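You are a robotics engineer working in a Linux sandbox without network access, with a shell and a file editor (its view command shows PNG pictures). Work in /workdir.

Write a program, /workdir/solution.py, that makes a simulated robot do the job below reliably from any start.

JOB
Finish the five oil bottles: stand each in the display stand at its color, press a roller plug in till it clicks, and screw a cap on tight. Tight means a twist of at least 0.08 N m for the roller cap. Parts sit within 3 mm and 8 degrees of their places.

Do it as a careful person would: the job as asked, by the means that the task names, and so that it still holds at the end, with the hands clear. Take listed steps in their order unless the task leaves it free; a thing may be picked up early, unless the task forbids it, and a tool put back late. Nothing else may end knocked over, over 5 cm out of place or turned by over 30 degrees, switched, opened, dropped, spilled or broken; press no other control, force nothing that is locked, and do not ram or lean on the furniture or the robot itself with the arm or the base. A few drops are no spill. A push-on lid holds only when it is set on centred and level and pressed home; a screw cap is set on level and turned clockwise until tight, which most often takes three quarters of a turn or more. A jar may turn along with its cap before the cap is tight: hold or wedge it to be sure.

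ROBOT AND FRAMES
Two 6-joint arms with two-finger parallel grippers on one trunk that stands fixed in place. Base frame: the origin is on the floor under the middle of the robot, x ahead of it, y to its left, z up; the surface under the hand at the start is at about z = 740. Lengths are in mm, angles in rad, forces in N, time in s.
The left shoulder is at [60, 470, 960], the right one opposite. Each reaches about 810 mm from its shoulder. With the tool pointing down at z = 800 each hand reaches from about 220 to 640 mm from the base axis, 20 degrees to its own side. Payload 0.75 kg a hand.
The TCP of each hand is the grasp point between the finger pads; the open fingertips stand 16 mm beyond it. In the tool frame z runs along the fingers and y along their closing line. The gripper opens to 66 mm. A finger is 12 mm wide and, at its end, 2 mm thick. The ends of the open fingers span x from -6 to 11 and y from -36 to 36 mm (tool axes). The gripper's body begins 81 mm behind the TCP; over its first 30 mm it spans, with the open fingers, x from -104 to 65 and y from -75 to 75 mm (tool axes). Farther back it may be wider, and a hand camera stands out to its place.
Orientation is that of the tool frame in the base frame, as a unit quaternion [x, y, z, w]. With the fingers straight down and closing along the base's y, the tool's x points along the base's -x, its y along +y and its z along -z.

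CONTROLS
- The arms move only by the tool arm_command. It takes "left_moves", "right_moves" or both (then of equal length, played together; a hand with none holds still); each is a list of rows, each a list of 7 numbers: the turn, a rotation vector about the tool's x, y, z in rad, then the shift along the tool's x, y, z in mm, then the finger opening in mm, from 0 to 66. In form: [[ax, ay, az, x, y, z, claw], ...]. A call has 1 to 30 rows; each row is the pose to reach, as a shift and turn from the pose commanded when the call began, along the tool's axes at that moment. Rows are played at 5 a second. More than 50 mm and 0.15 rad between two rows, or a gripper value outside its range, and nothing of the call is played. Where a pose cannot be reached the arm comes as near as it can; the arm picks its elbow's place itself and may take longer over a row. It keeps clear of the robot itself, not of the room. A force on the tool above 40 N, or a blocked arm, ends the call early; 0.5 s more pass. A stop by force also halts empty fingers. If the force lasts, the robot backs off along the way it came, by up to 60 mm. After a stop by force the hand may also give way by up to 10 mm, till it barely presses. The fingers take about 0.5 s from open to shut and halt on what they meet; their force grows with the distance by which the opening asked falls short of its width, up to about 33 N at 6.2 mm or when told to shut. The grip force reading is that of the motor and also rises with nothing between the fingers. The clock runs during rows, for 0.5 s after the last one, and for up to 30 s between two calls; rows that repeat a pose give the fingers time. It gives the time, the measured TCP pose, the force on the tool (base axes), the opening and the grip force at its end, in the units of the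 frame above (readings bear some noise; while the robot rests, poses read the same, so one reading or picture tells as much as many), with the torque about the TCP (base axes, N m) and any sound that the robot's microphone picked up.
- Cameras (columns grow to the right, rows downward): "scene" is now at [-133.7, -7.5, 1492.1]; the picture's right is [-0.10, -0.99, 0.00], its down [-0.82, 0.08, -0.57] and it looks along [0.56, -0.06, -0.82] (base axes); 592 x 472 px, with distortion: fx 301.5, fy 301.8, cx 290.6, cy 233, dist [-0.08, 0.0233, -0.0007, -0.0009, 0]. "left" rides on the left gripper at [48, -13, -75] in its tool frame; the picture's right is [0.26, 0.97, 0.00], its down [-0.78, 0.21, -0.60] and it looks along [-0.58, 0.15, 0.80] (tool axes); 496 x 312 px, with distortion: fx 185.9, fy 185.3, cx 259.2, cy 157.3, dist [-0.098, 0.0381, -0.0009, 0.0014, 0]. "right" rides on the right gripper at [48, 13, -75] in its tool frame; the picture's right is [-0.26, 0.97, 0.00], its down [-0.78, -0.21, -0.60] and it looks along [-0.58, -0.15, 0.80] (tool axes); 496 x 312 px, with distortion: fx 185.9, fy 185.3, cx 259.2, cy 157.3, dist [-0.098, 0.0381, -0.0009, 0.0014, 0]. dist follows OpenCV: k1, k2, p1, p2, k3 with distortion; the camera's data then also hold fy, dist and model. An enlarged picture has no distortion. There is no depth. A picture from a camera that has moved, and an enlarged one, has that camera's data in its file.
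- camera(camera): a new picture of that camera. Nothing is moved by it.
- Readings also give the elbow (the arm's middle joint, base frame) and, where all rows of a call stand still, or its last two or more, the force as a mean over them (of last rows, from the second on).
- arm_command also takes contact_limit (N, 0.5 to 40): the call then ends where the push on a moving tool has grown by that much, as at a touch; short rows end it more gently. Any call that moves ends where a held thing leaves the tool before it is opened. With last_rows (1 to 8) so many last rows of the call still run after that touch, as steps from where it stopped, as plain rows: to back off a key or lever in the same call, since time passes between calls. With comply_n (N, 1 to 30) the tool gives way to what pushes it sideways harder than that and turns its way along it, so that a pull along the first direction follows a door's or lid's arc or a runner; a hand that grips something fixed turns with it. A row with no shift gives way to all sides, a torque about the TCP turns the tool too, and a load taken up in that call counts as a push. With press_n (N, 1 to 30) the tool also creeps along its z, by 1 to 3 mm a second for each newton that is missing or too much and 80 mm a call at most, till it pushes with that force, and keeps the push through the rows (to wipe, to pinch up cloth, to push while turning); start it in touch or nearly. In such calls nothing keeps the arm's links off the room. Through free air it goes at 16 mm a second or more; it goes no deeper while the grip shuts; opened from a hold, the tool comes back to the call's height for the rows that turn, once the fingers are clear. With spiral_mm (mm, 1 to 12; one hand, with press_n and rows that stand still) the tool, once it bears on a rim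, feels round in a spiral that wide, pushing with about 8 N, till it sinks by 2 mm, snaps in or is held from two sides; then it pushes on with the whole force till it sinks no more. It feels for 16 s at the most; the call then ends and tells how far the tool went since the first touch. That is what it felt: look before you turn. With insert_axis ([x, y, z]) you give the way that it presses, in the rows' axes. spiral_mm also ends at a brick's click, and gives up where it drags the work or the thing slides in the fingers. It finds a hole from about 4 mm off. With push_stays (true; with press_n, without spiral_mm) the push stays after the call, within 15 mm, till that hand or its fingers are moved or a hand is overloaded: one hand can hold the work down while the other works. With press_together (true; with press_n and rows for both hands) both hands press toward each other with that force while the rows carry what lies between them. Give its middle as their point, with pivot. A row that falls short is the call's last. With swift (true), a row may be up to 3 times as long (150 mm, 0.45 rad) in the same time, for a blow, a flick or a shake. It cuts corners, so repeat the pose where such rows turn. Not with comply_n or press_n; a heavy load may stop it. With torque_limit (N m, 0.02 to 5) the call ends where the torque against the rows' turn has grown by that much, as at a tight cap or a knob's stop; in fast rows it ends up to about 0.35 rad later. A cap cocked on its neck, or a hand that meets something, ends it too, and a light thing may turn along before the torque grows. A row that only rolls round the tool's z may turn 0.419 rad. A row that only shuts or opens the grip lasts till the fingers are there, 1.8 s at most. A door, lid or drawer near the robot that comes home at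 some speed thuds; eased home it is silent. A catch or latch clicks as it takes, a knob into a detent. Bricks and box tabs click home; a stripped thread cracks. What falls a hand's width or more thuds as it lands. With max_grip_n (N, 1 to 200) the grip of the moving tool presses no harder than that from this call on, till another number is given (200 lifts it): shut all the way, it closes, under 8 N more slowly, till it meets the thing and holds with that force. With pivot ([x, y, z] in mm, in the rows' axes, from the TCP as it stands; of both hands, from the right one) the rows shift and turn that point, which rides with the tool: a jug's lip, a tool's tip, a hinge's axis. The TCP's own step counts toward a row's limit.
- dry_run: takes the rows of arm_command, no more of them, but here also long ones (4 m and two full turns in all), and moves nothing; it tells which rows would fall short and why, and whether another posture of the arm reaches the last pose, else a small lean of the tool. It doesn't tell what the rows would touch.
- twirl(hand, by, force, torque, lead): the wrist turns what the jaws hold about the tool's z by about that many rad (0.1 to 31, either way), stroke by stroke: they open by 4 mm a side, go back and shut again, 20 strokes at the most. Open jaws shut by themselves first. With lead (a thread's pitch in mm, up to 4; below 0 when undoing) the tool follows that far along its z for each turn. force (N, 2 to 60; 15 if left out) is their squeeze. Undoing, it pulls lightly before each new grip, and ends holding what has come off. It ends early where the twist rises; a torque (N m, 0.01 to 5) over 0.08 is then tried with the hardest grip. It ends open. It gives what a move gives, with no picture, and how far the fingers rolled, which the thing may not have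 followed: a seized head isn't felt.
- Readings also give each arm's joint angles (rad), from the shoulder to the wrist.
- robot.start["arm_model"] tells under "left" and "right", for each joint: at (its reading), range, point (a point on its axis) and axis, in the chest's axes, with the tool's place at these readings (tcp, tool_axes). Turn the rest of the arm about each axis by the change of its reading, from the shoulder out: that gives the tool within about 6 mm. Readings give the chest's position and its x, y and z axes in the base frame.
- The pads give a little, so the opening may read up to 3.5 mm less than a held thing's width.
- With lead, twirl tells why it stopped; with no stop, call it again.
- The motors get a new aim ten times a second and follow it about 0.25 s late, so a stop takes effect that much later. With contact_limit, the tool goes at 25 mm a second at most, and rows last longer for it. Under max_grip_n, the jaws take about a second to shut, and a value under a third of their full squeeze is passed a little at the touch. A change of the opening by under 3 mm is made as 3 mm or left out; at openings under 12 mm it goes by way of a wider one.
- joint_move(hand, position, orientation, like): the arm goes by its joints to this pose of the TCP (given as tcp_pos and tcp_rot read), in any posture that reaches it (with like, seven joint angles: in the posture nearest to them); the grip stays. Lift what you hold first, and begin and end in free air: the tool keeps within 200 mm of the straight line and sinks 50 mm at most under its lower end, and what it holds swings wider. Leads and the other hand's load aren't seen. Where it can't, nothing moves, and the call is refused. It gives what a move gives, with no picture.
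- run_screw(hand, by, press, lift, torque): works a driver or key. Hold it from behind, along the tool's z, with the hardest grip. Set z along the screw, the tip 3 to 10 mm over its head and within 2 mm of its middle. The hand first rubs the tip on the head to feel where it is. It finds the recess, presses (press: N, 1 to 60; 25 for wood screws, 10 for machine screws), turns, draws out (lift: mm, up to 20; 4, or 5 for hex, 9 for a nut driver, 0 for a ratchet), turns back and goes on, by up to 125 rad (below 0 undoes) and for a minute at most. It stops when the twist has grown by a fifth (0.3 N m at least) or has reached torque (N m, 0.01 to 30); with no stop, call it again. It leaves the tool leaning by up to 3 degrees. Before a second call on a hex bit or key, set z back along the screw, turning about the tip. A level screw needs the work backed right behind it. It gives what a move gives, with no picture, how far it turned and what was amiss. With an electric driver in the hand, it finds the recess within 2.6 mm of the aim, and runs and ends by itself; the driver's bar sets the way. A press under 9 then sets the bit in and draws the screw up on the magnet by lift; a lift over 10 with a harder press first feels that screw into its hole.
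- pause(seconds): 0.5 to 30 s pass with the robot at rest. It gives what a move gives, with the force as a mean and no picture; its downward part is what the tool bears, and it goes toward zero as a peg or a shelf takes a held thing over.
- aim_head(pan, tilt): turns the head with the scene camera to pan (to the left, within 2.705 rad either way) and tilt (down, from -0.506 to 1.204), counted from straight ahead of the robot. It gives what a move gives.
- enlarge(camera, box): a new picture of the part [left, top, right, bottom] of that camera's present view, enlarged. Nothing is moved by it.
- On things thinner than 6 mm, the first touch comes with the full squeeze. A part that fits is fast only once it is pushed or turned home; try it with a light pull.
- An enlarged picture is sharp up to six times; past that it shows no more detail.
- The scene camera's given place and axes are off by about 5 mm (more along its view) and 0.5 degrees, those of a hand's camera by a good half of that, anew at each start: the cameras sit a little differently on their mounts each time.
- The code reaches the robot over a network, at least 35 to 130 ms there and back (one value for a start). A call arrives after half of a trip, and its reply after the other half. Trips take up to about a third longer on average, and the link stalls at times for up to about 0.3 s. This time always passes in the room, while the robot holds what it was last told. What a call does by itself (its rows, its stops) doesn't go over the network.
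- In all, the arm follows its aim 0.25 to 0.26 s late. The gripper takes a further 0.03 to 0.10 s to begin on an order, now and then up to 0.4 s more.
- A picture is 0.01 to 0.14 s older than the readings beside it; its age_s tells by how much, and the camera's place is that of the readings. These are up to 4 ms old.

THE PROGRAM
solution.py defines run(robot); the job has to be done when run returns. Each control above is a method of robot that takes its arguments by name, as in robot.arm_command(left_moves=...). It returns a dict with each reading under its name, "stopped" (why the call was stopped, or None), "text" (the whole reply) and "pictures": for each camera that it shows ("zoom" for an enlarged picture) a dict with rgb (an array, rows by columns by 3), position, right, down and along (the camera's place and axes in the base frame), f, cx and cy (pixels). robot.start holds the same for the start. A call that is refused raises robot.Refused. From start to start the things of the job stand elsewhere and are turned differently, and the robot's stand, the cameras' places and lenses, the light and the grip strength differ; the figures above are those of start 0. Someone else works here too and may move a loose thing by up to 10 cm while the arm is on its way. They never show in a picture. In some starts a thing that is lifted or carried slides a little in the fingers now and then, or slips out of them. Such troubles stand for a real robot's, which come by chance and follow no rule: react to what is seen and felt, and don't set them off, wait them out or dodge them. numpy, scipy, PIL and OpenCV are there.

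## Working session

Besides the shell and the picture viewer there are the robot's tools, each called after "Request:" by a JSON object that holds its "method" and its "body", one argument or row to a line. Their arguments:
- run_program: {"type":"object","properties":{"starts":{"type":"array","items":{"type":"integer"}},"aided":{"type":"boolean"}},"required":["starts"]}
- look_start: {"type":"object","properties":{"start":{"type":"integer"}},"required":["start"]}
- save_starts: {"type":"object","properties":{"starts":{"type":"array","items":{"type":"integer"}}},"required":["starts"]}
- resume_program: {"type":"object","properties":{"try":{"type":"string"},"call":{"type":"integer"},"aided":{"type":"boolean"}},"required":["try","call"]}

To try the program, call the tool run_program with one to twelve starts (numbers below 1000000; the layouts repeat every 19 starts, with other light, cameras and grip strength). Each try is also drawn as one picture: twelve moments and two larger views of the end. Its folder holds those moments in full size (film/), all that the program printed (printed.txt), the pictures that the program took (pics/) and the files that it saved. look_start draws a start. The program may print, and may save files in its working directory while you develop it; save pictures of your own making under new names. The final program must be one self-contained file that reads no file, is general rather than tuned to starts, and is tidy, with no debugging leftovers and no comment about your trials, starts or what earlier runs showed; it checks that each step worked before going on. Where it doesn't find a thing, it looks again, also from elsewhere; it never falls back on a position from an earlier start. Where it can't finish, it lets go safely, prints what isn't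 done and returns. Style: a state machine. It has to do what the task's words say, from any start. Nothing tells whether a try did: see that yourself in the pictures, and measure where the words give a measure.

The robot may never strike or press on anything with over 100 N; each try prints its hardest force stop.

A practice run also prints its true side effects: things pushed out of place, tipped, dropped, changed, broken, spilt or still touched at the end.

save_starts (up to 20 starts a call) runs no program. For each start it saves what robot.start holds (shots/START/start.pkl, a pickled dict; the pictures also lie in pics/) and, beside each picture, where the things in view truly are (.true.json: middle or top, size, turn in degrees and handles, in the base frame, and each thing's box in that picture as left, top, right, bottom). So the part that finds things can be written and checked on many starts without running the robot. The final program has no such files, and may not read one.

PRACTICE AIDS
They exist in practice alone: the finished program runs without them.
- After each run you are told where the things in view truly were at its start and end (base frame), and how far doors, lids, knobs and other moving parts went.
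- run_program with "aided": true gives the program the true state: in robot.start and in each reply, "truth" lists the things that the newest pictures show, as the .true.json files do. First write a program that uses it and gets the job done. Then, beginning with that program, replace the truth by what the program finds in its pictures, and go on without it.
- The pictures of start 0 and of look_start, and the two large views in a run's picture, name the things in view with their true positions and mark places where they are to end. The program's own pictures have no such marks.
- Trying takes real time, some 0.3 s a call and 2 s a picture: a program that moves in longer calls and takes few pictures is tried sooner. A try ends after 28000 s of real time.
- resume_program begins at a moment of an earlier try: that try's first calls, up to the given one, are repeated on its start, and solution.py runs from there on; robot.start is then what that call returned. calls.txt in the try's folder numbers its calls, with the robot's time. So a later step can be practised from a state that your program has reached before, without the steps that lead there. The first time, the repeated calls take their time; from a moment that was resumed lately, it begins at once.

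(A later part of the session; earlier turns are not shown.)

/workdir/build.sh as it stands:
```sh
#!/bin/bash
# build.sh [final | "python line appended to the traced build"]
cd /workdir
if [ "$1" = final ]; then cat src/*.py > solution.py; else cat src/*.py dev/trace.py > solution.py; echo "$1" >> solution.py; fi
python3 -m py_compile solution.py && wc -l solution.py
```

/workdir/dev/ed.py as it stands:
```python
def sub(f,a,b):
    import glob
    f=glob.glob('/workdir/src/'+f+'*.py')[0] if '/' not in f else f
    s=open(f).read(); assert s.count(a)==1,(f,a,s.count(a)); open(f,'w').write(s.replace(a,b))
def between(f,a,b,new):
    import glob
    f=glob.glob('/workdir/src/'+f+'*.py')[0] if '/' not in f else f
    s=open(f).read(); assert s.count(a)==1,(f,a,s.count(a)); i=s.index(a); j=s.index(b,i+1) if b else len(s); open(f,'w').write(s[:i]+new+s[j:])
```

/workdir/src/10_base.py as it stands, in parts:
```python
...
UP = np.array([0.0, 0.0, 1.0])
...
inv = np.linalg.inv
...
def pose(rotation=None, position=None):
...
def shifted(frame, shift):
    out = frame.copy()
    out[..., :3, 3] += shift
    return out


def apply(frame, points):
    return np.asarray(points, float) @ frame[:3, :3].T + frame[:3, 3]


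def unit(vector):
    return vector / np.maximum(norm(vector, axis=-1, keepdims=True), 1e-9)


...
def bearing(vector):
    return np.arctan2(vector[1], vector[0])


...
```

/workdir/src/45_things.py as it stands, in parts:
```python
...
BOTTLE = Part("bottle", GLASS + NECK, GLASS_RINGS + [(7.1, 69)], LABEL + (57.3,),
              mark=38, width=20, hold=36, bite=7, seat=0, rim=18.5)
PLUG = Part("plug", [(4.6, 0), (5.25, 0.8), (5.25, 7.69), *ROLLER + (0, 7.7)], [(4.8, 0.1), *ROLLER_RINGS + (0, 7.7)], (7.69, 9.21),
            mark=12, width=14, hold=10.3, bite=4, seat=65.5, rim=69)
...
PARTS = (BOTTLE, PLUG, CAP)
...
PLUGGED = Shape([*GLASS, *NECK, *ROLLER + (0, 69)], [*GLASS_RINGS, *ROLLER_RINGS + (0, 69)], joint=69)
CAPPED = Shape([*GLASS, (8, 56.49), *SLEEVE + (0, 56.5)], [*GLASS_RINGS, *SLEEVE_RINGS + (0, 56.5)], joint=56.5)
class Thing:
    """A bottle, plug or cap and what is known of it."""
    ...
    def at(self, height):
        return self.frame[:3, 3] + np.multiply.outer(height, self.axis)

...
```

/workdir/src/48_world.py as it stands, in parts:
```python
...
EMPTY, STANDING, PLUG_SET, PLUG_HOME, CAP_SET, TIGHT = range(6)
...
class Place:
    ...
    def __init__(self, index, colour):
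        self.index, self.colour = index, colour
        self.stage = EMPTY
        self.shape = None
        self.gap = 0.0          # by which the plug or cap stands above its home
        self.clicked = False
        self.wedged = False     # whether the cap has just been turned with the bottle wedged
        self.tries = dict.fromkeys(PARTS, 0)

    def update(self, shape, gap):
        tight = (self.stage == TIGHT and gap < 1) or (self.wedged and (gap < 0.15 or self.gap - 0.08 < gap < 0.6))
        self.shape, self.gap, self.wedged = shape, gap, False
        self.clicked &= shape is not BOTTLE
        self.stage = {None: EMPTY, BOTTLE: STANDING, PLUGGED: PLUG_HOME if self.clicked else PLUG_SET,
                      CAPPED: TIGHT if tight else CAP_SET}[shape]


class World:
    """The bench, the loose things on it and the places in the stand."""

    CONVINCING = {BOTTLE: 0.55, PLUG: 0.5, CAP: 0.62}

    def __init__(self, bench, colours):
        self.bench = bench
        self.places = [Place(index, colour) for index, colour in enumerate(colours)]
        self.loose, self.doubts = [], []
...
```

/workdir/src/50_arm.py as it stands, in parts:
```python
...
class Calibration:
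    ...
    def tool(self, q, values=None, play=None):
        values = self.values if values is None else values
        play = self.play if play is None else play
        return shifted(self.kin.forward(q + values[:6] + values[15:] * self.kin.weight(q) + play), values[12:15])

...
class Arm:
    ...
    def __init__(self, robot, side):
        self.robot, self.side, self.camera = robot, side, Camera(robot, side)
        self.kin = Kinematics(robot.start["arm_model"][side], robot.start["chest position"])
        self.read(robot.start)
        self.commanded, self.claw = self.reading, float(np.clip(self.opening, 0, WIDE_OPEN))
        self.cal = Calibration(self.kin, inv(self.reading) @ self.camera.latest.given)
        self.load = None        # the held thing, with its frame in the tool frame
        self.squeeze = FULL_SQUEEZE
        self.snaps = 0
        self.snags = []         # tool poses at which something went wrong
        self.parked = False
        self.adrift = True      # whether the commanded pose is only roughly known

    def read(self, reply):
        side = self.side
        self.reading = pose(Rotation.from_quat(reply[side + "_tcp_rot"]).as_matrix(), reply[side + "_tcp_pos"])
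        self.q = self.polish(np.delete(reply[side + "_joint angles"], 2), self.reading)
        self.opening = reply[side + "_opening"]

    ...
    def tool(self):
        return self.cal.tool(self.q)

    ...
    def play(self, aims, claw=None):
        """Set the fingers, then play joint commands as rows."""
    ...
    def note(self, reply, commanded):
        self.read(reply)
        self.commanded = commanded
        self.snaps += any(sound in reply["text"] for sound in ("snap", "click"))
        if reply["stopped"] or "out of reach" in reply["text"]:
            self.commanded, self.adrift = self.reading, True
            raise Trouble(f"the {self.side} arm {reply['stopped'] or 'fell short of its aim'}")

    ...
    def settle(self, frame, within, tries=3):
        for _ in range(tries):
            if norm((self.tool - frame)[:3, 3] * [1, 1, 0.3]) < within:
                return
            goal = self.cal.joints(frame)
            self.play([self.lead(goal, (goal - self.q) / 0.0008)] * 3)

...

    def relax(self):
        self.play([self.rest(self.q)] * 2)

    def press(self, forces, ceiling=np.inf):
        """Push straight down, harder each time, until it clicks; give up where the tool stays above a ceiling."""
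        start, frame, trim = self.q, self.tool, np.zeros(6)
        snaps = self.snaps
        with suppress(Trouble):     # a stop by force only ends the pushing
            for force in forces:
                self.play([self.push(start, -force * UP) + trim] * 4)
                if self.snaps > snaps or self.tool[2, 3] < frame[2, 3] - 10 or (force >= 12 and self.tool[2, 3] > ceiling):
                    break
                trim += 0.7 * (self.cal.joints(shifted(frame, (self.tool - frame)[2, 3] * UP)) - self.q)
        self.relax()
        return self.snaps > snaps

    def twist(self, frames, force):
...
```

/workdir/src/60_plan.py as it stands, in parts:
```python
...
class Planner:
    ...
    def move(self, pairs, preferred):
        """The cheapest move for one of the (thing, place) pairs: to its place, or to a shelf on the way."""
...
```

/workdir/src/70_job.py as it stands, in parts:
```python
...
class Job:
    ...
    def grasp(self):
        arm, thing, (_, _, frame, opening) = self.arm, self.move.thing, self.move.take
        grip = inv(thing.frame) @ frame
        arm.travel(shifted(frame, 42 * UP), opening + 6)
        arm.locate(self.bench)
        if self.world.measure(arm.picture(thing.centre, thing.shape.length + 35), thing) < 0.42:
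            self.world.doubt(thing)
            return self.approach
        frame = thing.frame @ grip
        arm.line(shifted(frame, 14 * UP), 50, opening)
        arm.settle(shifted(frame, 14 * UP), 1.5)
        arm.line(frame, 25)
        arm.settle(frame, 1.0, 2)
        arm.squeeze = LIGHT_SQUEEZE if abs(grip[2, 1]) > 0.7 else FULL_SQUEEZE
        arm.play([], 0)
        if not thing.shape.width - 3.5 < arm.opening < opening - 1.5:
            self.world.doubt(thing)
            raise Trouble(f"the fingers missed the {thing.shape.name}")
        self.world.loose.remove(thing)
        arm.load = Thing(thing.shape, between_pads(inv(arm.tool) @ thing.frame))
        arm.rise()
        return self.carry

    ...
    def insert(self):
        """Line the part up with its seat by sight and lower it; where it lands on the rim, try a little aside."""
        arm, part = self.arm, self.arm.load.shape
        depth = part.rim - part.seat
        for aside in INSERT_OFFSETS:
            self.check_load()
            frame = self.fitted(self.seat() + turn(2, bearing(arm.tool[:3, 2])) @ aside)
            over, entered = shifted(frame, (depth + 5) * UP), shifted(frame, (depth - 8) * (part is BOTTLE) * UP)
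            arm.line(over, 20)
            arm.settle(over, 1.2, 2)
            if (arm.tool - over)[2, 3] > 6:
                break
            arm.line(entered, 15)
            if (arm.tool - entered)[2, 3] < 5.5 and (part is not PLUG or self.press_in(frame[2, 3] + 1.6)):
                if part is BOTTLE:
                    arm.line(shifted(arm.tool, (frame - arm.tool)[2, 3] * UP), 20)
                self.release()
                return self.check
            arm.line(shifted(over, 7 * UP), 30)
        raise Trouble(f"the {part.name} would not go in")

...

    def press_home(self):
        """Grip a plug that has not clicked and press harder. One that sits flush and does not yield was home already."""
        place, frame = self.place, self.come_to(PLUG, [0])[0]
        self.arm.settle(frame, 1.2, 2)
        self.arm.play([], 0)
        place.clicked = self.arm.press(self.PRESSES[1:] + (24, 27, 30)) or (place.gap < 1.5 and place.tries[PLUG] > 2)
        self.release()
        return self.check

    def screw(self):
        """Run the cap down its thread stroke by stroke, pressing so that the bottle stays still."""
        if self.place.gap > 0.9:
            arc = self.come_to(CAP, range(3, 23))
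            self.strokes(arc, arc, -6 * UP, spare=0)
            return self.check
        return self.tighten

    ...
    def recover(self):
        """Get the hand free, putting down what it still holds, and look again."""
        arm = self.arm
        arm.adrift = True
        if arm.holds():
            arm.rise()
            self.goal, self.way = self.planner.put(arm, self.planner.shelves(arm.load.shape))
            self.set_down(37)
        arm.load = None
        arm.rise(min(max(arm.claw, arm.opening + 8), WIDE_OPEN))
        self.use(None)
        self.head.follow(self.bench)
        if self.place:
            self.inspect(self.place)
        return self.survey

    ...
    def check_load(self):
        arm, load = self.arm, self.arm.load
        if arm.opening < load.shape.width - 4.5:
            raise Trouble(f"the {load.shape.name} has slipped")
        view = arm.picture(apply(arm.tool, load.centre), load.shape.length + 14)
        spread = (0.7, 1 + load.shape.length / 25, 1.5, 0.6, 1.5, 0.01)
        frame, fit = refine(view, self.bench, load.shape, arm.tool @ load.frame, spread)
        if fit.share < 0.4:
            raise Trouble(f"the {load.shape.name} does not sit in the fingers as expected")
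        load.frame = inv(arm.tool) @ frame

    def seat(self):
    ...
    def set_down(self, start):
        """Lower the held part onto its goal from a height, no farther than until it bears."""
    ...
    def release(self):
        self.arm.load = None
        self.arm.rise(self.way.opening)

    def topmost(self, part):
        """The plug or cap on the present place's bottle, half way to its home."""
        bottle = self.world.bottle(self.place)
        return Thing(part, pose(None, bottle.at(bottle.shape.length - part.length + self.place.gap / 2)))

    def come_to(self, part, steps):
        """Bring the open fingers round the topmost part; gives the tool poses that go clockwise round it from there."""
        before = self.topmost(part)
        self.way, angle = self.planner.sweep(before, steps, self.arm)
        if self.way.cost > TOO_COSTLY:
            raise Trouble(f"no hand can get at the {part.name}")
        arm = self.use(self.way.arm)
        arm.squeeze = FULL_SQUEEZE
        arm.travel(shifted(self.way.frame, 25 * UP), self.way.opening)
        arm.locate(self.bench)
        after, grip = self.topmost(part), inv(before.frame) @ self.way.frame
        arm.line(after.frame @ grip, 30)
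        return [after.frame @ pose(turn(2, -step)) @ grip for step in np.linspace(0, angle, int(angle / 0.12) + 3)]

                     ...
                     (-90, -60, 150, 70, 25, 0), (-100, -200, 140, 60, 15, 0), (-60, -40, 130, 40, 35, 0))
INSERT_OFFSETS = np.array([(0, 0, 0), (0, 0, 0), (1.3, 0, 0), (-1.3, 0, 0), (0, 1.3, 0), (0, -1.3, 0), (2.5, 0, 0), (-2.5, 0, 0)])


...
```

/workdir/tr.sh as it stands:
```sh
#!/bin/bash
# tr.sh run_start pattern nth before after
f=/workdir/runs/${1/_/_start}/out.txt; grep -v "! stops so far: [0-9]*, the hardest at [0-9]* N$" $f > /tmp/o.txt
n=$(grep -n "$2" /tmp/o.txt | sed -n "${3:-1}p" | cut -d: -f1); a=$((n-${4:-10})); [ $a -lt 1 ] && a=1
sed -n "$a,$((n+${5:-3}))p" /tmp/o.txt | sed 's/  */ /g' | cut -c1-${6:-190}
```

```bash
cd /workdir && python3 - <<'E'
import numpy as np
np.set_printoptions(precision=1,suppress=True,linewidth=200)
R=np.load('/tmp/R.npy')
a=R[(R[:,0]==1)]
s=np.r_[np.nonzero(a[:,1]==2)[0],len(a)]
one=[]
for i,j in zip(s,s[1:]):
    if j-i>1: print(int(a[i,10]),int(a[i,11]),'along',a[i:j,4],'side %.1f'%a[i:j,5].mean(),'cum %.1f %.1f'%(a[i,3],a[j-1,3]),'seatz %.1f h %.2f'%(a[i:j,9].mean(),a[i,7]))
    else: one.append(a[i])
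one=np.array(one); print(np.percentile(one[:,4],[0,5,25,50,75,95,100]),np.percentile(one[:,5],[0,5,50,95,100]),np.percentile(one[:,7],[0,5,50,95,100]))
E
grep "GRASP.* p " runs/035_start85/out.txt | sed 's/  */ /g' | cut -c1-120; awk '$1>=660 && $1<=700' runs/035_start85/out.txt | sed 's/  */ /g; s/fit //; s/share //' | cut -c1-120
```

```text
58 203 along [-1.9 -2.9 -4.  -2. ] side 0.7 cum -0.6 -0.1 seatz -0.3 h 0.99
64 341 along [-0.1 -0.7] side 0.0 cum -1.4 -1.7 seatz -0.2 h 0.97
67 271 along [-1.6 -3.1 -2.6 -1.9 -2.2 -3.8 -2.9 -0.3] side 0.0 cum -1.7 0.9 seatz -0.9 h 1.00
69 453 along [ 0.2 -2.5] side 0.4 cum 0.8 0.8 seatz -0.5 h 0.99
71 309 along [-0.5 -0.3] side 0.1 cum 0.2 0.7 seatz -0.1 h 0.99
72 334 along [ 0.3 -0.8 -0.6 -1. ] side -0.0 cum -0.1 -0.2 seatz -0.7 h 0.99
72 415 along [-0.9 -1.  -1.7 -0.2] side -0.1 cum 0.0 -0.1 seatz -0.5 h 0.97
61 382 along [-1.  -1.3 -1.7 -2.2 -2.1] side 0.0 cum -0.4 -0.6 seatz -0.6 h 0.98
76 242 along [-0.3 -1. ] side 0.3 cum -0.3 -0.2 seatz -0.2 h 1.00
79 251 along [-1.3 -0.9] side -0.2 cum -1.6 -1.8 seatz -0.6 h 1.00
85 306 along [-1.4 -1.8] side 0.0 cum -1.0 -1.6 seatz -0.6 h 1.00
85 367 along [ 0.3 -1.6 -1.9 -2.3 -3.4 -2.8 -3.2 -2.7] side -0.0 cum 0.1 -3.0 seatz -0.9 h 1.00
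85 496 along [-1.4 -1.5 -2.  -1.2 -1.3 -2.5 -1.7 -3. ] side -0.0 cum -0.9 -0.9 seatz -0.7 h 1.00
85 672 along [-0.9 -2.1 -2.1 -1.9 -2.2 -2.2 -2.2 -2.5] side 0.1 cum -1.2 -2.2 seatz -0.7 h 1.00
85 803 along [-0.2 -1.1  0.3 -1.  -0.8 -1.1 -1.  -2.3] side -0.1 cum 0.4 -0.7 seatz -0.6 h 1.00
[-3.2 -1.7 -1.3 -0.6 -0.   0.9  2.2] [-1.  -0.9  0.2  0.8  1.1] [0.8 0.8 1.  1.  1. ]
 191 GRASP t424 p 292,-239S 0.71 -> 3 right cost 0.1 lean 32 skew 0 open 29
 218 GRASP t477 p 292,-284S 0.71 -> 4 right cost 0.1 lean 32 skew 0 open 29
 279 GRASP t582 p 340,-187L-58 0.64 -> shelf p 276,-59L-59 0.00 right cost 1.3 lean 105 skew 0 open 29
 293 GRASP t622 p 278,-61L-62 0.74 -> 2 right cost 0.3 lean 61 skew 0 open 29
 335 GRASP t696 p 258,-353L162 0.72 -> shelf p 276,-59L-59 0.00 right cost 1.3 lean 105 skew -0 open 29
 352 GRASP t741 p 277,-61L-57 0.73 -> 1 right cost 0.4 lean 61 skew 0 open 29
 483 GRASP t956 p 280,-56L-62 0.72 -> 1 right cost 0.3 lean 61 skew -0 open 29
 614 GRASP t1168 p 279,-56L-61 0.74 -> 1 right cost 0.3 lean 61 skew -0 open 29
 643 GRASP t1220 p 312,-123L124 0.64 -> shelf p 276,-59L-59 0.00 right cost 2.1 lean 90 skew 90 open 37
 659 GRASP t1265 p 278,-59L-59 0.72 -> 0 right cost 0.4 lean 61 skew -0 open 29
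 790 GRASP t1480 p 274,-59L-59 0.73 -> 0 right cost 0.3 lean 61 skew -0 open 29
 662 grasp 0.85/178 [-0.1 -0.1] [-0.3 0.0 -0.2] err [ 0.0 -0.8 0.5] tilt 93/93
 664 line [-0.3 0.6 1.6]
 666 CARRY t1283 opening 12.6
 667 check_load 0.76/53 [0.1 0.3] [0.2 1.7 0.2] err [0.1 0.1 0.0] tilt 93/93
 669 INSERT t1291 
 670 check_load 0.80/56 [-0.2 1.2] [-1.5 0.2 -0.0] err [-0.0 -1.8 0.0] tilt 1/1
 672 seat 0.75/114 [-0.1 -0.1] [ 0.5 -2.5 -0.7] err [ 0.4 -0.9 -0.2] tilt 0/0
 673 line [-0.2 0.2 1.0]
 674 line [1.2 0.4 4.1]
 679 press False sank [ 0.2 0.5 -0.3] steps 4
 681 check_load 0.74/52 [-0.2 0.1] [-0.7 0.1 0.1] err [-0.2 -2.8 -0.3] tilt 1/0
 683 seat 0.74/110 [-0.1 -0.0] [ 0.3 -2.9 -0.7] err [ 0.4 -0.7 -0.2] tilt 0/0
 684 line [1.1 0.2 1.5]
 685 line [1.5 0.9 4.2]
 690 press False sank [-0.0 -0.4 -0.1] steps 4
 692 check_load 0.77/53 [-0.1 0.7] [-0.4 0.0 -0.0] err [-0.3 -2.5 -0.2] tilt 1/1
 694 seat 0.79/119 [-0.1 -0.1] [ 0.4 -3.0 -0.7] err [ 0.3 -0.4 -0.2] tilt 0/0
 695 line [-0.3 -0.7 0.3]
 696 line [1.8 0.5 4.2]
```

```bash
cd /workdir && ./tr.sh 035_81 "PRESS_HOME" 1 10 4 170; ./tr.sh 035_85 "PRESS_HOME" 1 8 10 170; for s in 61 76 78 79 81 82 84 85; do echo $s $(grep -o "heard: .*" runs/035_start$s/out.txt | sort | uniq -c); done;  for d in runs/034*; do echo $d $(grep -o "heard: .*" $d/out.txt | sort | uniq -c); done
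```

```text
 347 CARRY t813 opening 12.5
 348 fit check_load share 0.91/115 [-1.2 0.3] [-1.2 -0.6 -1.5] err [ 0.8 -1.8 1.3] tilt 94/94
 350 INSERT t821 
 351 fit check_load share 0.88/112 [-0.2 -0.1] [-0.0 0.0 0.0] err [-0.4 -2.2 0.9] tilt 0/0
 353 fit seat share 0.60/93 [-0.1 0.1] [ 0.7 -2.4 -0.6] err [ 0.2 -0.9 -0.1] tilt 0/0
 354 line [-0.6 0.8 0.3]
 355 line [0.2 1.8 3.7]
 363 press False sank [ 1.2 -2.1 -5.9] steps 7
 364 CHECK t840 
 368 examine 1 stage 2 gap 0.2 bottle [ -0.3 0.1 791.0] t0 plug [ 0.7 -1.9 835.0] t11 stand [ 430.0 -159.0 763.0] t0
 368 PRESS_HOME t848 
 382 press False sank [-0.6 -0.4 -3.2] steps 9
 383 CHECK t874 
 386 examine 1 stage 3 gap 3.9 bottle [ -0.3 -0.7 791.0] t0 plug [ -0.3 0.3 833.0] t1 stand [ 430.0 -159.0 763.0] t0
 386 APPROACH t878 p 203,-301L104 0.73 -> shelf p 489,-438L-120 0.00 right cost 2.2 lean 90 skew 90 open 37
 229 INSERT t506 
 230 fit check_load share 0.77/75 [ 0.3 -0.9] [0.1 0.3 0.0] err [0.4 1.0 0.1] tilt 1/1
 232 fit seat share 0.66/118 [-0.0 -0.4] [-0.8 0.1 0.6] err [-1.7 0.4 1.1] tilt 0/0
 233 line [0.8 2.1 0.2]
 235 line [ 0.5 -1.0 2.0]
 243 press False sank [ 0.1 -0.9 -0.7] steps 7
 244 CHECK t524 
 247 examine 4 stage 2 gap 0.0 bottle [ -0.5 -1.0 791.0] t0 plug [ -0.5 2.0 836.0] t13 stand [433.0 -61.0 763.0] t0
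 247 PRESS_HOME t527 
 261 press False sank [ 0.9 -0.0 -3.1] steps 9
 262 CHECK t553 
 265 examine 4 stage 2 gap 4.5 bottle [ 0.5 -0.4 791.0] t0 plug [ 0.5 0.6 833.0] t4 stand [432.0 -61.0 763.0] t0
 265 PRESS_HOME t557 
 271 ! heard: snap
 272 press True sank [-0.2 -0.5 -1.9] steps 2
 273 CHECK t572 
 276 examine 4 stage 3 gap 1.0 bottle [ 0.3 0.6 791.0] t0 plug [ 0.3 0.6 830.0] t4 stand [433.0 -61.0 763.0] t0
 276 APPROACH t576 p 339,-184L117 0.56 -> 2 right cost 0.2 lean 56 skew 0 open 29
 279 obs =c 375,-206L89 0.77/1.0; =p 312,-123L124 0.69; =p 340,-187L-58 0.64;
61 5 heard: snap
76 5 heard: snap
78 5 heard: snap
79 5 heard: snap
81 4 heard: snap
82 5 heard: snap
84 5 heard: snap
85 5 heard: snap
runs/034_start58 5 heard: snap
runs/034_start61
runs/034_start64 5 heard: snap
runs/034_start67 5 heard: snap
runs/034_start68 5 heard: snap
runs/034_start69 5 heard: snap
runs/034_start70 5 heard: snap
runs/034_start71 5 heard: snap
runs/034_start72 5 heard: snap
runs/034_start73 5 heard: snap
runs/034_start74 5 heard: snap
runs/034_start75 5 heard: snap
```

```bash
cd /workdir && cat > /tmp/e4.py <<'E'
exec(open('/workdir/dev/ed.py').read())
between('48',"        self.clicked = False\n","class World:",'''        self.clicked = False
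        self.flush = 0          # how often in a row the plug was seen to sit flush
        self.wedged = False     # whether the cap has just been turned with the bottle wedged
        self.tries = dict.fromkeys(PARTS, 0)

    def update(self, shape, gap):
        """Take in what a look has shown. A plug whose click was missed is home if it stays flush under three more presses."""
        self.flush = self.flush + 1 if shape is PLUGGED and gap < 1.2 else 0
        self.clicked &= shape is not BOTTLE and not (shape is PLUGGED and gap > 2.5)
        tight = (self.stage == TIGHT and gap < 1) or (self.wedged and (gap < 0.15 or self.gap - 0.08 < gap < 0.6))
        self.shape, self.gap, self.wedged = shape, gap, False
        self.stage = {None: EMPTY, BOTTLE: STANDING, PLUGGED: PLUG_HOME if self.clicked or self.flush > 3 else PLUG_SET,
                      CAPPED: TIGHT if tight else CAP_SET}[shape]


''')
sub('50',"        self.snaps = 0\n","        self.clicked = False    # whether a click was heard since the fingers last shut\n")
sub('50',"""        self.snaps += any(""","""        self.clicked |= any(""")
sub('50',"""        snaps = self.snaps
""","")
sub('50',"if self.snaps > snaps or","if self.clicked or")
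sub('50',"""        self.relax()
        return self.snaps > snaps
""","""        self.relax()
        return self.clicked
""")
sub('50',"""    def relax(self):""","""    def shut(self):
        self.clicked = False
        self.play([], 0)

    def relax(self):""")
sub('70',"""        arm.play([], 0)
        if not""","""        arm.shut()
        if not""")
between('70',"    def press_home(self):","    def screw(self):",'''    def press_home(self):
        """Grip a plug that has not clicked, which also rights it, and press harder."""
        frame = self.come_to(PLUG, [0])[0]
        self.arm.settle(frame, 1.2, 2)
        self.arm.shut()
        self.place.clicked = self.arm.press(self.PRESSES[1:] + (24, 27))
        self.release()
        return self.check

''')
between('70',"    def topmost(self, part):","    def come_to(",'''    def topmost(self, part):
        """The plug or cap on the present place's bottle, on its way home."""
        bottle, gap = self.world.bottle(self.place), 3.2 if part is PLUG else self.place.gap / 2
        return Thing(part, pose(None, bottle.at(bottle.shape.length - part.length + gap)))

''')
sub('70',"""        load.frame = inv(arm.tool) @ frame
""","""        if load.shape is PLUG:      # too small for the picture to tell its distance
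            sight = unit(frame[:3, 3] - view.pose[:3, 3])
            frame = shifted(frame, -0.75 * sight * (sight @ apply(frame - arm.tool @ load.frame, PLUG.hold * UP)))
        load.frame = inv(arm.tool) @ frame
""")
sub('70',"""INSERT_OFFSETS = np.array([(0, 0, 0), (0, 0, 0), (1.3, 0, 0), (-1.3, 0, 0), (0, 1.3, 0), (0, -1.3, 0), (2.5, 0, 0), (-2.5, 0, 0)])
""","""INSERT_OFFSETS = ((-0.3, 0), (-1.5, 0), (0, 0), (-2.7, 0), (1.2, 0), (-1, 1.3), (-1, -1.3), (-3.8, 0))
""")
sub('70',"""        for aside in INSERT_OFFSETS:""","""        for ahead, aside in INSERT_OFFSETS:""")
sub('70',"""bearing(arm.tool[:3, 2])) @ aside)""","""bearing(arm.tool[:3, 2])) @ [ahead, aside, 0])""")
E
python3 /tmp/e4.py; grep -n "snaps" src/*; sed -n 1,60p src/45_things.py; cat src/47_find.py
```

```text
# ------------------------------------------------------ bottles, plugs, caps

class Shape:
    """A solid of revolution about z, which starts at its lower end."""

    def __init__(self, profile, rings, cuts=(), joint=np.inf):
        self.joint = joint
        self.radii, self.heights = np.array(profile, float).T
        self.rings = np.array(rings, float)
        self.radius, self.length = self.radii.max(), self.heights[-1]
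        levels = np.unique(np.r_[self.heights, cuts, np.arange(0, self.length, 4)])
        spokes = turn(2, np.arange(20) * np.pi / 10)[:, None, :, 0]
        self.skin = (spokes * self.girth(levels)[:, None] + levels[:, None] * UP).reshape(-1, 3)
        self.pieces = [(self.skin[:, 2] >= low) & (self.skin[:, 2] <= high)
                       for low, high in zip((0, *cuts), (*cuts, self.length))]

    def girth(self, heights):
        return np.interp(heights, self.heights, self.radii, 0, 0)

    def outline(self, eye, step):
        """Points and tangents of the edges that show from an eye."""
        heights = np.arange(step / 2, self.length, step)
        radii, slope = self.girth(heights), (self.girth(heights + 0.01) - self.girth(heights)) / 0.01
        cosine = (radii + slope * (eye[2] - heights)) / max(norm(eye[:2]), 1e-6)
        graze = np.arctan2(eye[1], eye[0]) + np.arccos(np.clip(cosine, -1, 1)) * [[1], [-1]]
        spokes = turn(2, graze)[..., 0]
        sides = np.c_[spokes * radii[:, None] + heights[:, None] * UP, spokes * slope[:, None] + UP]
        rows = [sides[:, (abs(cosine) < 1) & (abs(slope) < 2)].reshape(-1, 6)]
        for radius, height in self.rings:
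            spokes = turn(2, np.arange(0, 2 * np.pi, step / radius))
            rows.append(np.c_[spokes[..., 0] * radius + height * UP, spokes[..., 1]])
        rows = np.concatenate(rows)
        sight = rows[:, :3] + unit(eye - rows[:, :3]) * np.geomspace(0.6, self.length, 14)[:, None, None]
        covered = (norm(sight[..., :2], axis=2) < self.girth(sight[..., 2]) - 0.06).any(0)
        return rows[~covered, :3], unit(rows[~covered, 3:])


class Part(Shape):
    """A shape that is handled.

    mark: height of its most telling spot; width: where it is gripped; hold: the lowest height that the
    fingers may cover; bite: how far they reach past the axis; seat and rim: heights over the floor of the
    stand's hole at which it comes to rest, and which it must clear on its way there.
    """

    def __init__(self, name, profile, rings, cuts, mark, width, hold, bite, seat, rim):
        super().__init__(profile, rings, cuts)
        self.name, self.mark, self.width = name, mark, width
        self.hold, self.bite, self.seat, self.rim = hold, bite, seat, rim


LABEL = (24.0, 52.2)
GLASS, GLASS_RINGS = [(9.3, 0), (10, 1), (10, 54)], [(9.6, 0.1), (10, LABEL[0]), (10, LABEL[1])]
NECK = [(7.4, 57.3), (7.5, 65), (7.2, 66), (7.2, 68.99)]
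ROLLER = np.array([(7.45, 0), (7.45, 1.5), (6.95, 1.51), (6.95, 10.5), (5.3, 12.4), (4.6, 12.41), (3.4, 14.2), (1.8, 15.2), (0.3, 15.6)])
ROLLER_RINGS = ROLLER[[0, 1, 3, 4]]
SLEEVE, SLEEVE_RINGS = np.array([(10.6, 0), (10.6, 31), (9.8, 32)]), np.array([(10.6, 0), (10.3, 31.7)])
BOTTLE = Part("bottle", GLASS + NECK, GLASS_RINGS + [(7.1, 69)], LABEL + (57.3,),


def hue_gap(a, b):
    return abs((np.subtract(a, b) + 180) % 360 - 180)


def patch_colours(view, bench):
    """Hue and saturation of the stand's five colour patches."""
    spots = PATCHES[:, None] + grid([-0.5, 0, 0.5], np.linspace(-0.7, 0.7, 7), [0]) * PATCH_HALF
    colours = np.median(view.sample(view.project(apply(bench.stand, spots))), axis=1)
    return cv2.cvtColor(colours[None] / 255, cv2.COLOR_RGB2HSV)[0, :, :2]


class Finder:
    """Finds bottles, plugs and caps in one picture by matching their silhouettes to maps of their colours."""

    def __init__(self, view, bench, near):
        self.view, self.bench, self.scale = view, bench, view.scale(near)
        smooth = cv2.GaussianBlur(view.image, (0, 0), max(0.4 * self.scale, 0.6))
        self.hue, self.saturation, self.value = cv2.split(cv2.cvtColor(smooth / 255, cv2.COLOR_RGB2HSV))
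        _, green, blue = cv2.split(smooth)
        size = int(40 * self.scale) | 1
        around = cv2.blur(cv2.morphologyEx(green, cv2.MORPH_CLOSE, np.ones((size, size))), (size, size))
        self.light = green / np.maximum(around, 0.6 * np.percentile(green, 90) + 1)
        self.blueness = (blue - green) / (blue + green + 1)
        ground = view.on_plane(np.dstack(np.meshgrid(*(np.linspace(0, side, 120) for side in view.size))), TABLE_TOP)
        covered = screened(bench.surroundings(), ground, view.pose[:3, 3]) | (WORKTOP.distance(apply(inv(bench.board), ground)) > 0)
        self.unseen = view.hidden | cv2.resize(cv2.dilate(covered.astype(np.uint8), np.ones((3, 3))), view.size)
        self.patches = np.zeros_like(view.hidden)
        for patch in PATCHES:
            fill(self.patches, view.project(apply(bench.stand, Box(patch - PATCH_HALF * 1.15, patch + PATCH_HALF * 1.15).corners())), 1)
        self.lines = self.sharp_edges()

    def sharp_edges(self):
        """For eight directions, a map of where an edge runs that is too sharp for a shadow."""
        logs, blur = np.log(self.view.image + 30), max(0.3 * self.scale, 0.7)
        fine, coarse = (np.stack(np.gradient(cv2.GaussianBlur(logs, (0, 0), size), axis=(1, 0)), -1)
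                        for size in (blur, 3.5 * blur))
        strength = ramp(norm(fine, axis=(2, 3)) - 1.15 * norm(coarse, axis=(2, 3)), 0.002 / blur, 0.012 / blur)
        direction = unit(doubled(fine).sum(2))
        disc = cv2.getStructuringElement(cv2.MORPH_ELLIPSE, (int(max(1.2 * self.scale, 2)) | 1,) * 2)
        return np.dstack([cv2.GaussianBlur(cv2.dilate(strength * ramp(direction @ wanted, 0.55, 0.85), disc), (0, 0), blur)
                          for wanted in turn(2, np.arange(8) * np.pi / 4)[:, :2, 0]])

    def outlined(self, shape, frame, shifts):
        """The share of a thing's outline that lies on edges, for each shift in the picture."""
        _, pixels, normals, share = visible_edges(self.view, self.bench, shape, frame, shape.radius / 4)
        if share < 0.3:
            return np.zeros(shifts.shape[:-1])
        bins = np.rint(np.arctan2(normals[:, 1], normals[:, 0]) * 8 / np.pi).astype(int) % 8
        index = np.clip(np.rint(pixels + shifts[..., None, :]), 0, self.view.size - 1).astype(int)
        return self.lines[index[..., 1], index[..., 0], bins].mean(-1) * min(1, 0.4 + 0.75 * share)

    def paint(self, shape, colour):
        """Maps of where a thing's first and second colour show."""
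        dark = ramp(self.light, 0.58, 0.36)
        if shape is CAP:
            return np.dstack([dark * ramp(self.saturation * ramp(self.value, 0.05, 0.2), 0.6, 0.45)] * 2)
        if shape is PLUG:
            floor = np.percentile(self.blueness[self.light > 0.5], 30)
            return np.dstack([np.maximum(self.blueness - floor, 0) * ramp(self.light, 0.35, 0.55)
                              * ramp(self.blueness, 0.09, 0.06) * (1 - self.patches)] * 2)
        woody = ramp(hue_gap(colour[0], 40), 50, 25)
        tint = (ramp(hue_gap(self.hue, colour[0]) * (1 + woody), 40, 24) * ramp(self.value, 0.12, 0.2) * ramp(self.light, 0.08, 0.16)
                * ramp(self.saturation - 0.35 * woody, 0.2, 0.3) * (1 - self.patches))
        return np.dstack([tint, dark * (1 - tint * ramp(self.light, 0.15, 0.25))])

    def seeds(self, shape, paint):
        """Pixels at which a blob of the paint has about the thing's size, the clearest first."""
        size = 0.55 * shape.radius * self.scale
        blob = cv2.GaussianBlur(paint, (0, 0), size) - cv2.GaussianBlur(paint, (0, 0), 2.5 * size)
        peaks = (blob == cv2.dilate(blob, np.ones((int(4 * size) | 1,) * 2))) & (blob > (0.006 if shape is PLUG else 0.12))
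        pixels = np.argwhere(peaks)[np.argsort(-blob[peaks]), ::-1].astype(float)
        return pixels[self.view.lookup(self.unseen, pixels) == 0]

    def resting(self, shape, pixel, yaw):
        """The frame in which a thing rests with its mark on this pixel; yaw None stands it up."""
        rise = shape.mark if yaw is None else shape.width / 2
        view, bench = self.view, self.bench
        point = view.on_plane(pixel, bench.floor(view.on_plane(pixel, bench.board[2, 3] + rise)) + rise)
        for frame, block in bench.blocks():
            sunk, above = (view.on_plane(pixel, frame[2, 3] + z + rise) for z in (block.holes[0, 2], block.top))
            if yaw is None and shape is not CAP and norm((apply(frame, block.holes) - sunk)[:, :2], axis=1).min() < 5:
                point = sunk
            elif block.distance(apply(inv(frame), above) - (rise + 3) * UP) < -2 > \
                    block.distance(apply(inv(frame), point) - (rise - 3) * UP) - shape.radius / 2:
                point = above
        rotation = np.eye(3) if yaw is None else turn(2, yaw) @ turn(1, np.pi / 2)
        return pose(rotation, point - shape.mark * rotation[:, 2])

    def precarious(self, thing):
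        """Whether a thing would be perched on a block, or a plug balanced on its stem."""
        foot = thing.at(0) if thing.upright else thing.centre - UP * thing.shape.width / 2
        rise = foot[2] - self.bench.floor(foot)
        return rise > 10 or (thing.shape is PLUG and thing.upright and rise < 2)

    def hulls(self, shape, frame):
        """The picture's polygons for the convex pieces of a thing."""
        points = apply(frame, shape.skin)
        pixels, shown = self.view.project(points), ~self.bench.screens(points, self.view.pose[:3, 3])
        return [pixels[piece & shown] for piece in shape.pieces]

    def fit(self, shape, seed, paint):
        """The resting pose whose silhouette best covers the paint about a seed."""
        cell = self.view.scale(self.resting(shape, seed, 0.0)[:3, 3]) * shape.radius / 10
        half, slack = int(8 * shape.length / shape.radius) + 4, 12
        steps = np.arange(-half - slack, half + slack + 1) * cell
        window = seed + np.dstack(np.meshgrid(steps, steps))
        valid = (self.view.shows(window, 0) & (self.view.lookup(self.unseen, window) == 0)).astype(np.float32)
        seen = self.view.sample(window, paint)
        if shape is PLUG:
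            away = norm(window - seed, axis=2) / cell
            low, high = np.percentile(seen[away > 20], 70), np.percentile(seen[away < 8], 70)
            seen = ramp((seen - low) / max(high - low, 0.015), 0.2, 0.75)
        seen = np.clip(seen, 0, 1) * valid[..., None]

        def tally(image, template):
            return cv2.matchTemplate(image, template.astype(np.float32), cv2.TM_CCORR)

        def trial(yaw, pixel):
            zones = np.zeros((2 * half + 1,) * 2, np.uint8)
            frame = self.resting(shape, pixel, yaw)
            pieces = list(enumerate(self.hulls(shape, frame)))
            for k, hull in pieces[::1 if frame[:3, 2] @ (self.view.pose[:3, 3] - frame[:3, 3]) > shape.mark else -1]:
                fill(zones, (hull - pixel) / cell + half, 1 if k == 1 else 2)
            body = (zones > 0).astype(np.uint8)
            covered = tally(seen, np.dstack([zones == 1, zones == 2]))
            spilt = tally(seen.max(2), cv2.dilate(body, np.ones((7, 7))) - body)
            overlap = covered / (np.maximum(tally(valid, body), 0.8 * body.sum()) + spilt + 10)
            scores = 0.4 * overlap + 0.6 * self.outlined(shape, frame, window[half:-half, half:-half] - pixel)
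            if self.precarious(Thing(shape, frame)):
                scores -= 0.08
            return scores.max(), seed + (np.array(cv2.minMaxLoc(scores)[3]) - slack) * cell, yaw

        def best(trials, count):
            return sorted(trials, key=lambda result: -result[0])[:count]

        rough = best([trial(yaw, seed) for yaw in np.arange(0, 180 if shape is CAP else 360, 15) * DEG], 3)
        trials = [trial(yaw + change, pixel) for _, pixel, yaw in rough for change in np.arange(-5, 6, 5) * DEG]
        score, pixel, yaw = best(trials + [trial(None, trial(None, seed)[1])], 1)[0]
        thing = Thing(shape, self.resting(shape, pixel, yaw))
        thing.score = score
        return thing

    def find(self, shape, colour, known):
        """Candidates where the paint suggests a thing, and where one is known to be."""
        paint = self.paint(shape, colour)
        seeds = list(self.seeds(shape, paint[..., 0])[:3 if shape is BOTTLE else 8])
        seeds += [self.view.project(thing.at(shape.mark)) for thing in known if self.exposed(thing) > 0.5]
        return [self.fit(shape, seed, paint) for seed in seeds]

    def exposed(self, thing):
        """The share of a thing that would show in the part of the picture not yet explained."""
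        points = apply(thing.frame, thing.shape.skin)
        pixels = self.view.project(points)
        screens = self.bench.screens(points, self.view.pose[:3, 3])
        return np.mean(self.view.shows(pixels) * (self.view.lookup(self.unseen, pixels) == 0) * (1 - 0.5 * screens))

    def explain(self, thing):
        """Take a thing's pixels out of the search for others."""
        for hull in self.hulls(thing.shape, thing.frame):
            fill(self.unseen, hull, 1)


def cap_heading(view, bench, cap):
    """Evidence that a cap's axis points to its closed end: the open end shows a rim round a darker hollow."""
    eye = view.pose[:3, 3]
    slant = unit(eye - cap.centre) @ cap.axis
    radii = np.r_[np.linspace(1, 7.8, 8), 9.7]
    spokes = turn(2, np.arange(24) * np.pi / 12)[..., 0]
    face = apply(cap.frame, radii[:, None, None] * spokes + (slant > 0) * CAP.length * UP)
    shown = view.shows(view.project(face)) & ~bench.screens(face, eye)
    if abs(slant) < 0.3 or shown.mean() < 0.8:
        return 0.0
    shade = np.log(view.sample(view.project(face)).mean(2).clip(0) + 8)
    inside, rim = shade[:-1][shown[:-1]], shade[-1][shown[-1]]
    hollow = np.ptp(np.percentile(inside, [10, 90])) + np.median(rim) - np.median(inside)
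    return slant * np.clip((0.65 - hollow) / 0.3, -1, 1)
```

```bash
cd /workdir && cat > /tmp/e5.py <<'E'
exec(open('/workdir/dev/ed.py').read())
sub('48',"shape is not BOTTLE and not (shape is PLUGGED and gap > 2.5)","shape is not BOTTLE")
sub('70',"""            self.set_down(37)
""","""            self.set_down(37)
            self.move.thing.heading = 0.0
""")
E
python3 /tmp/e5.py; ./build.sh "STOP=lambda j,name: RB[0].n>1600"
```

```text
1930 solution.py
```

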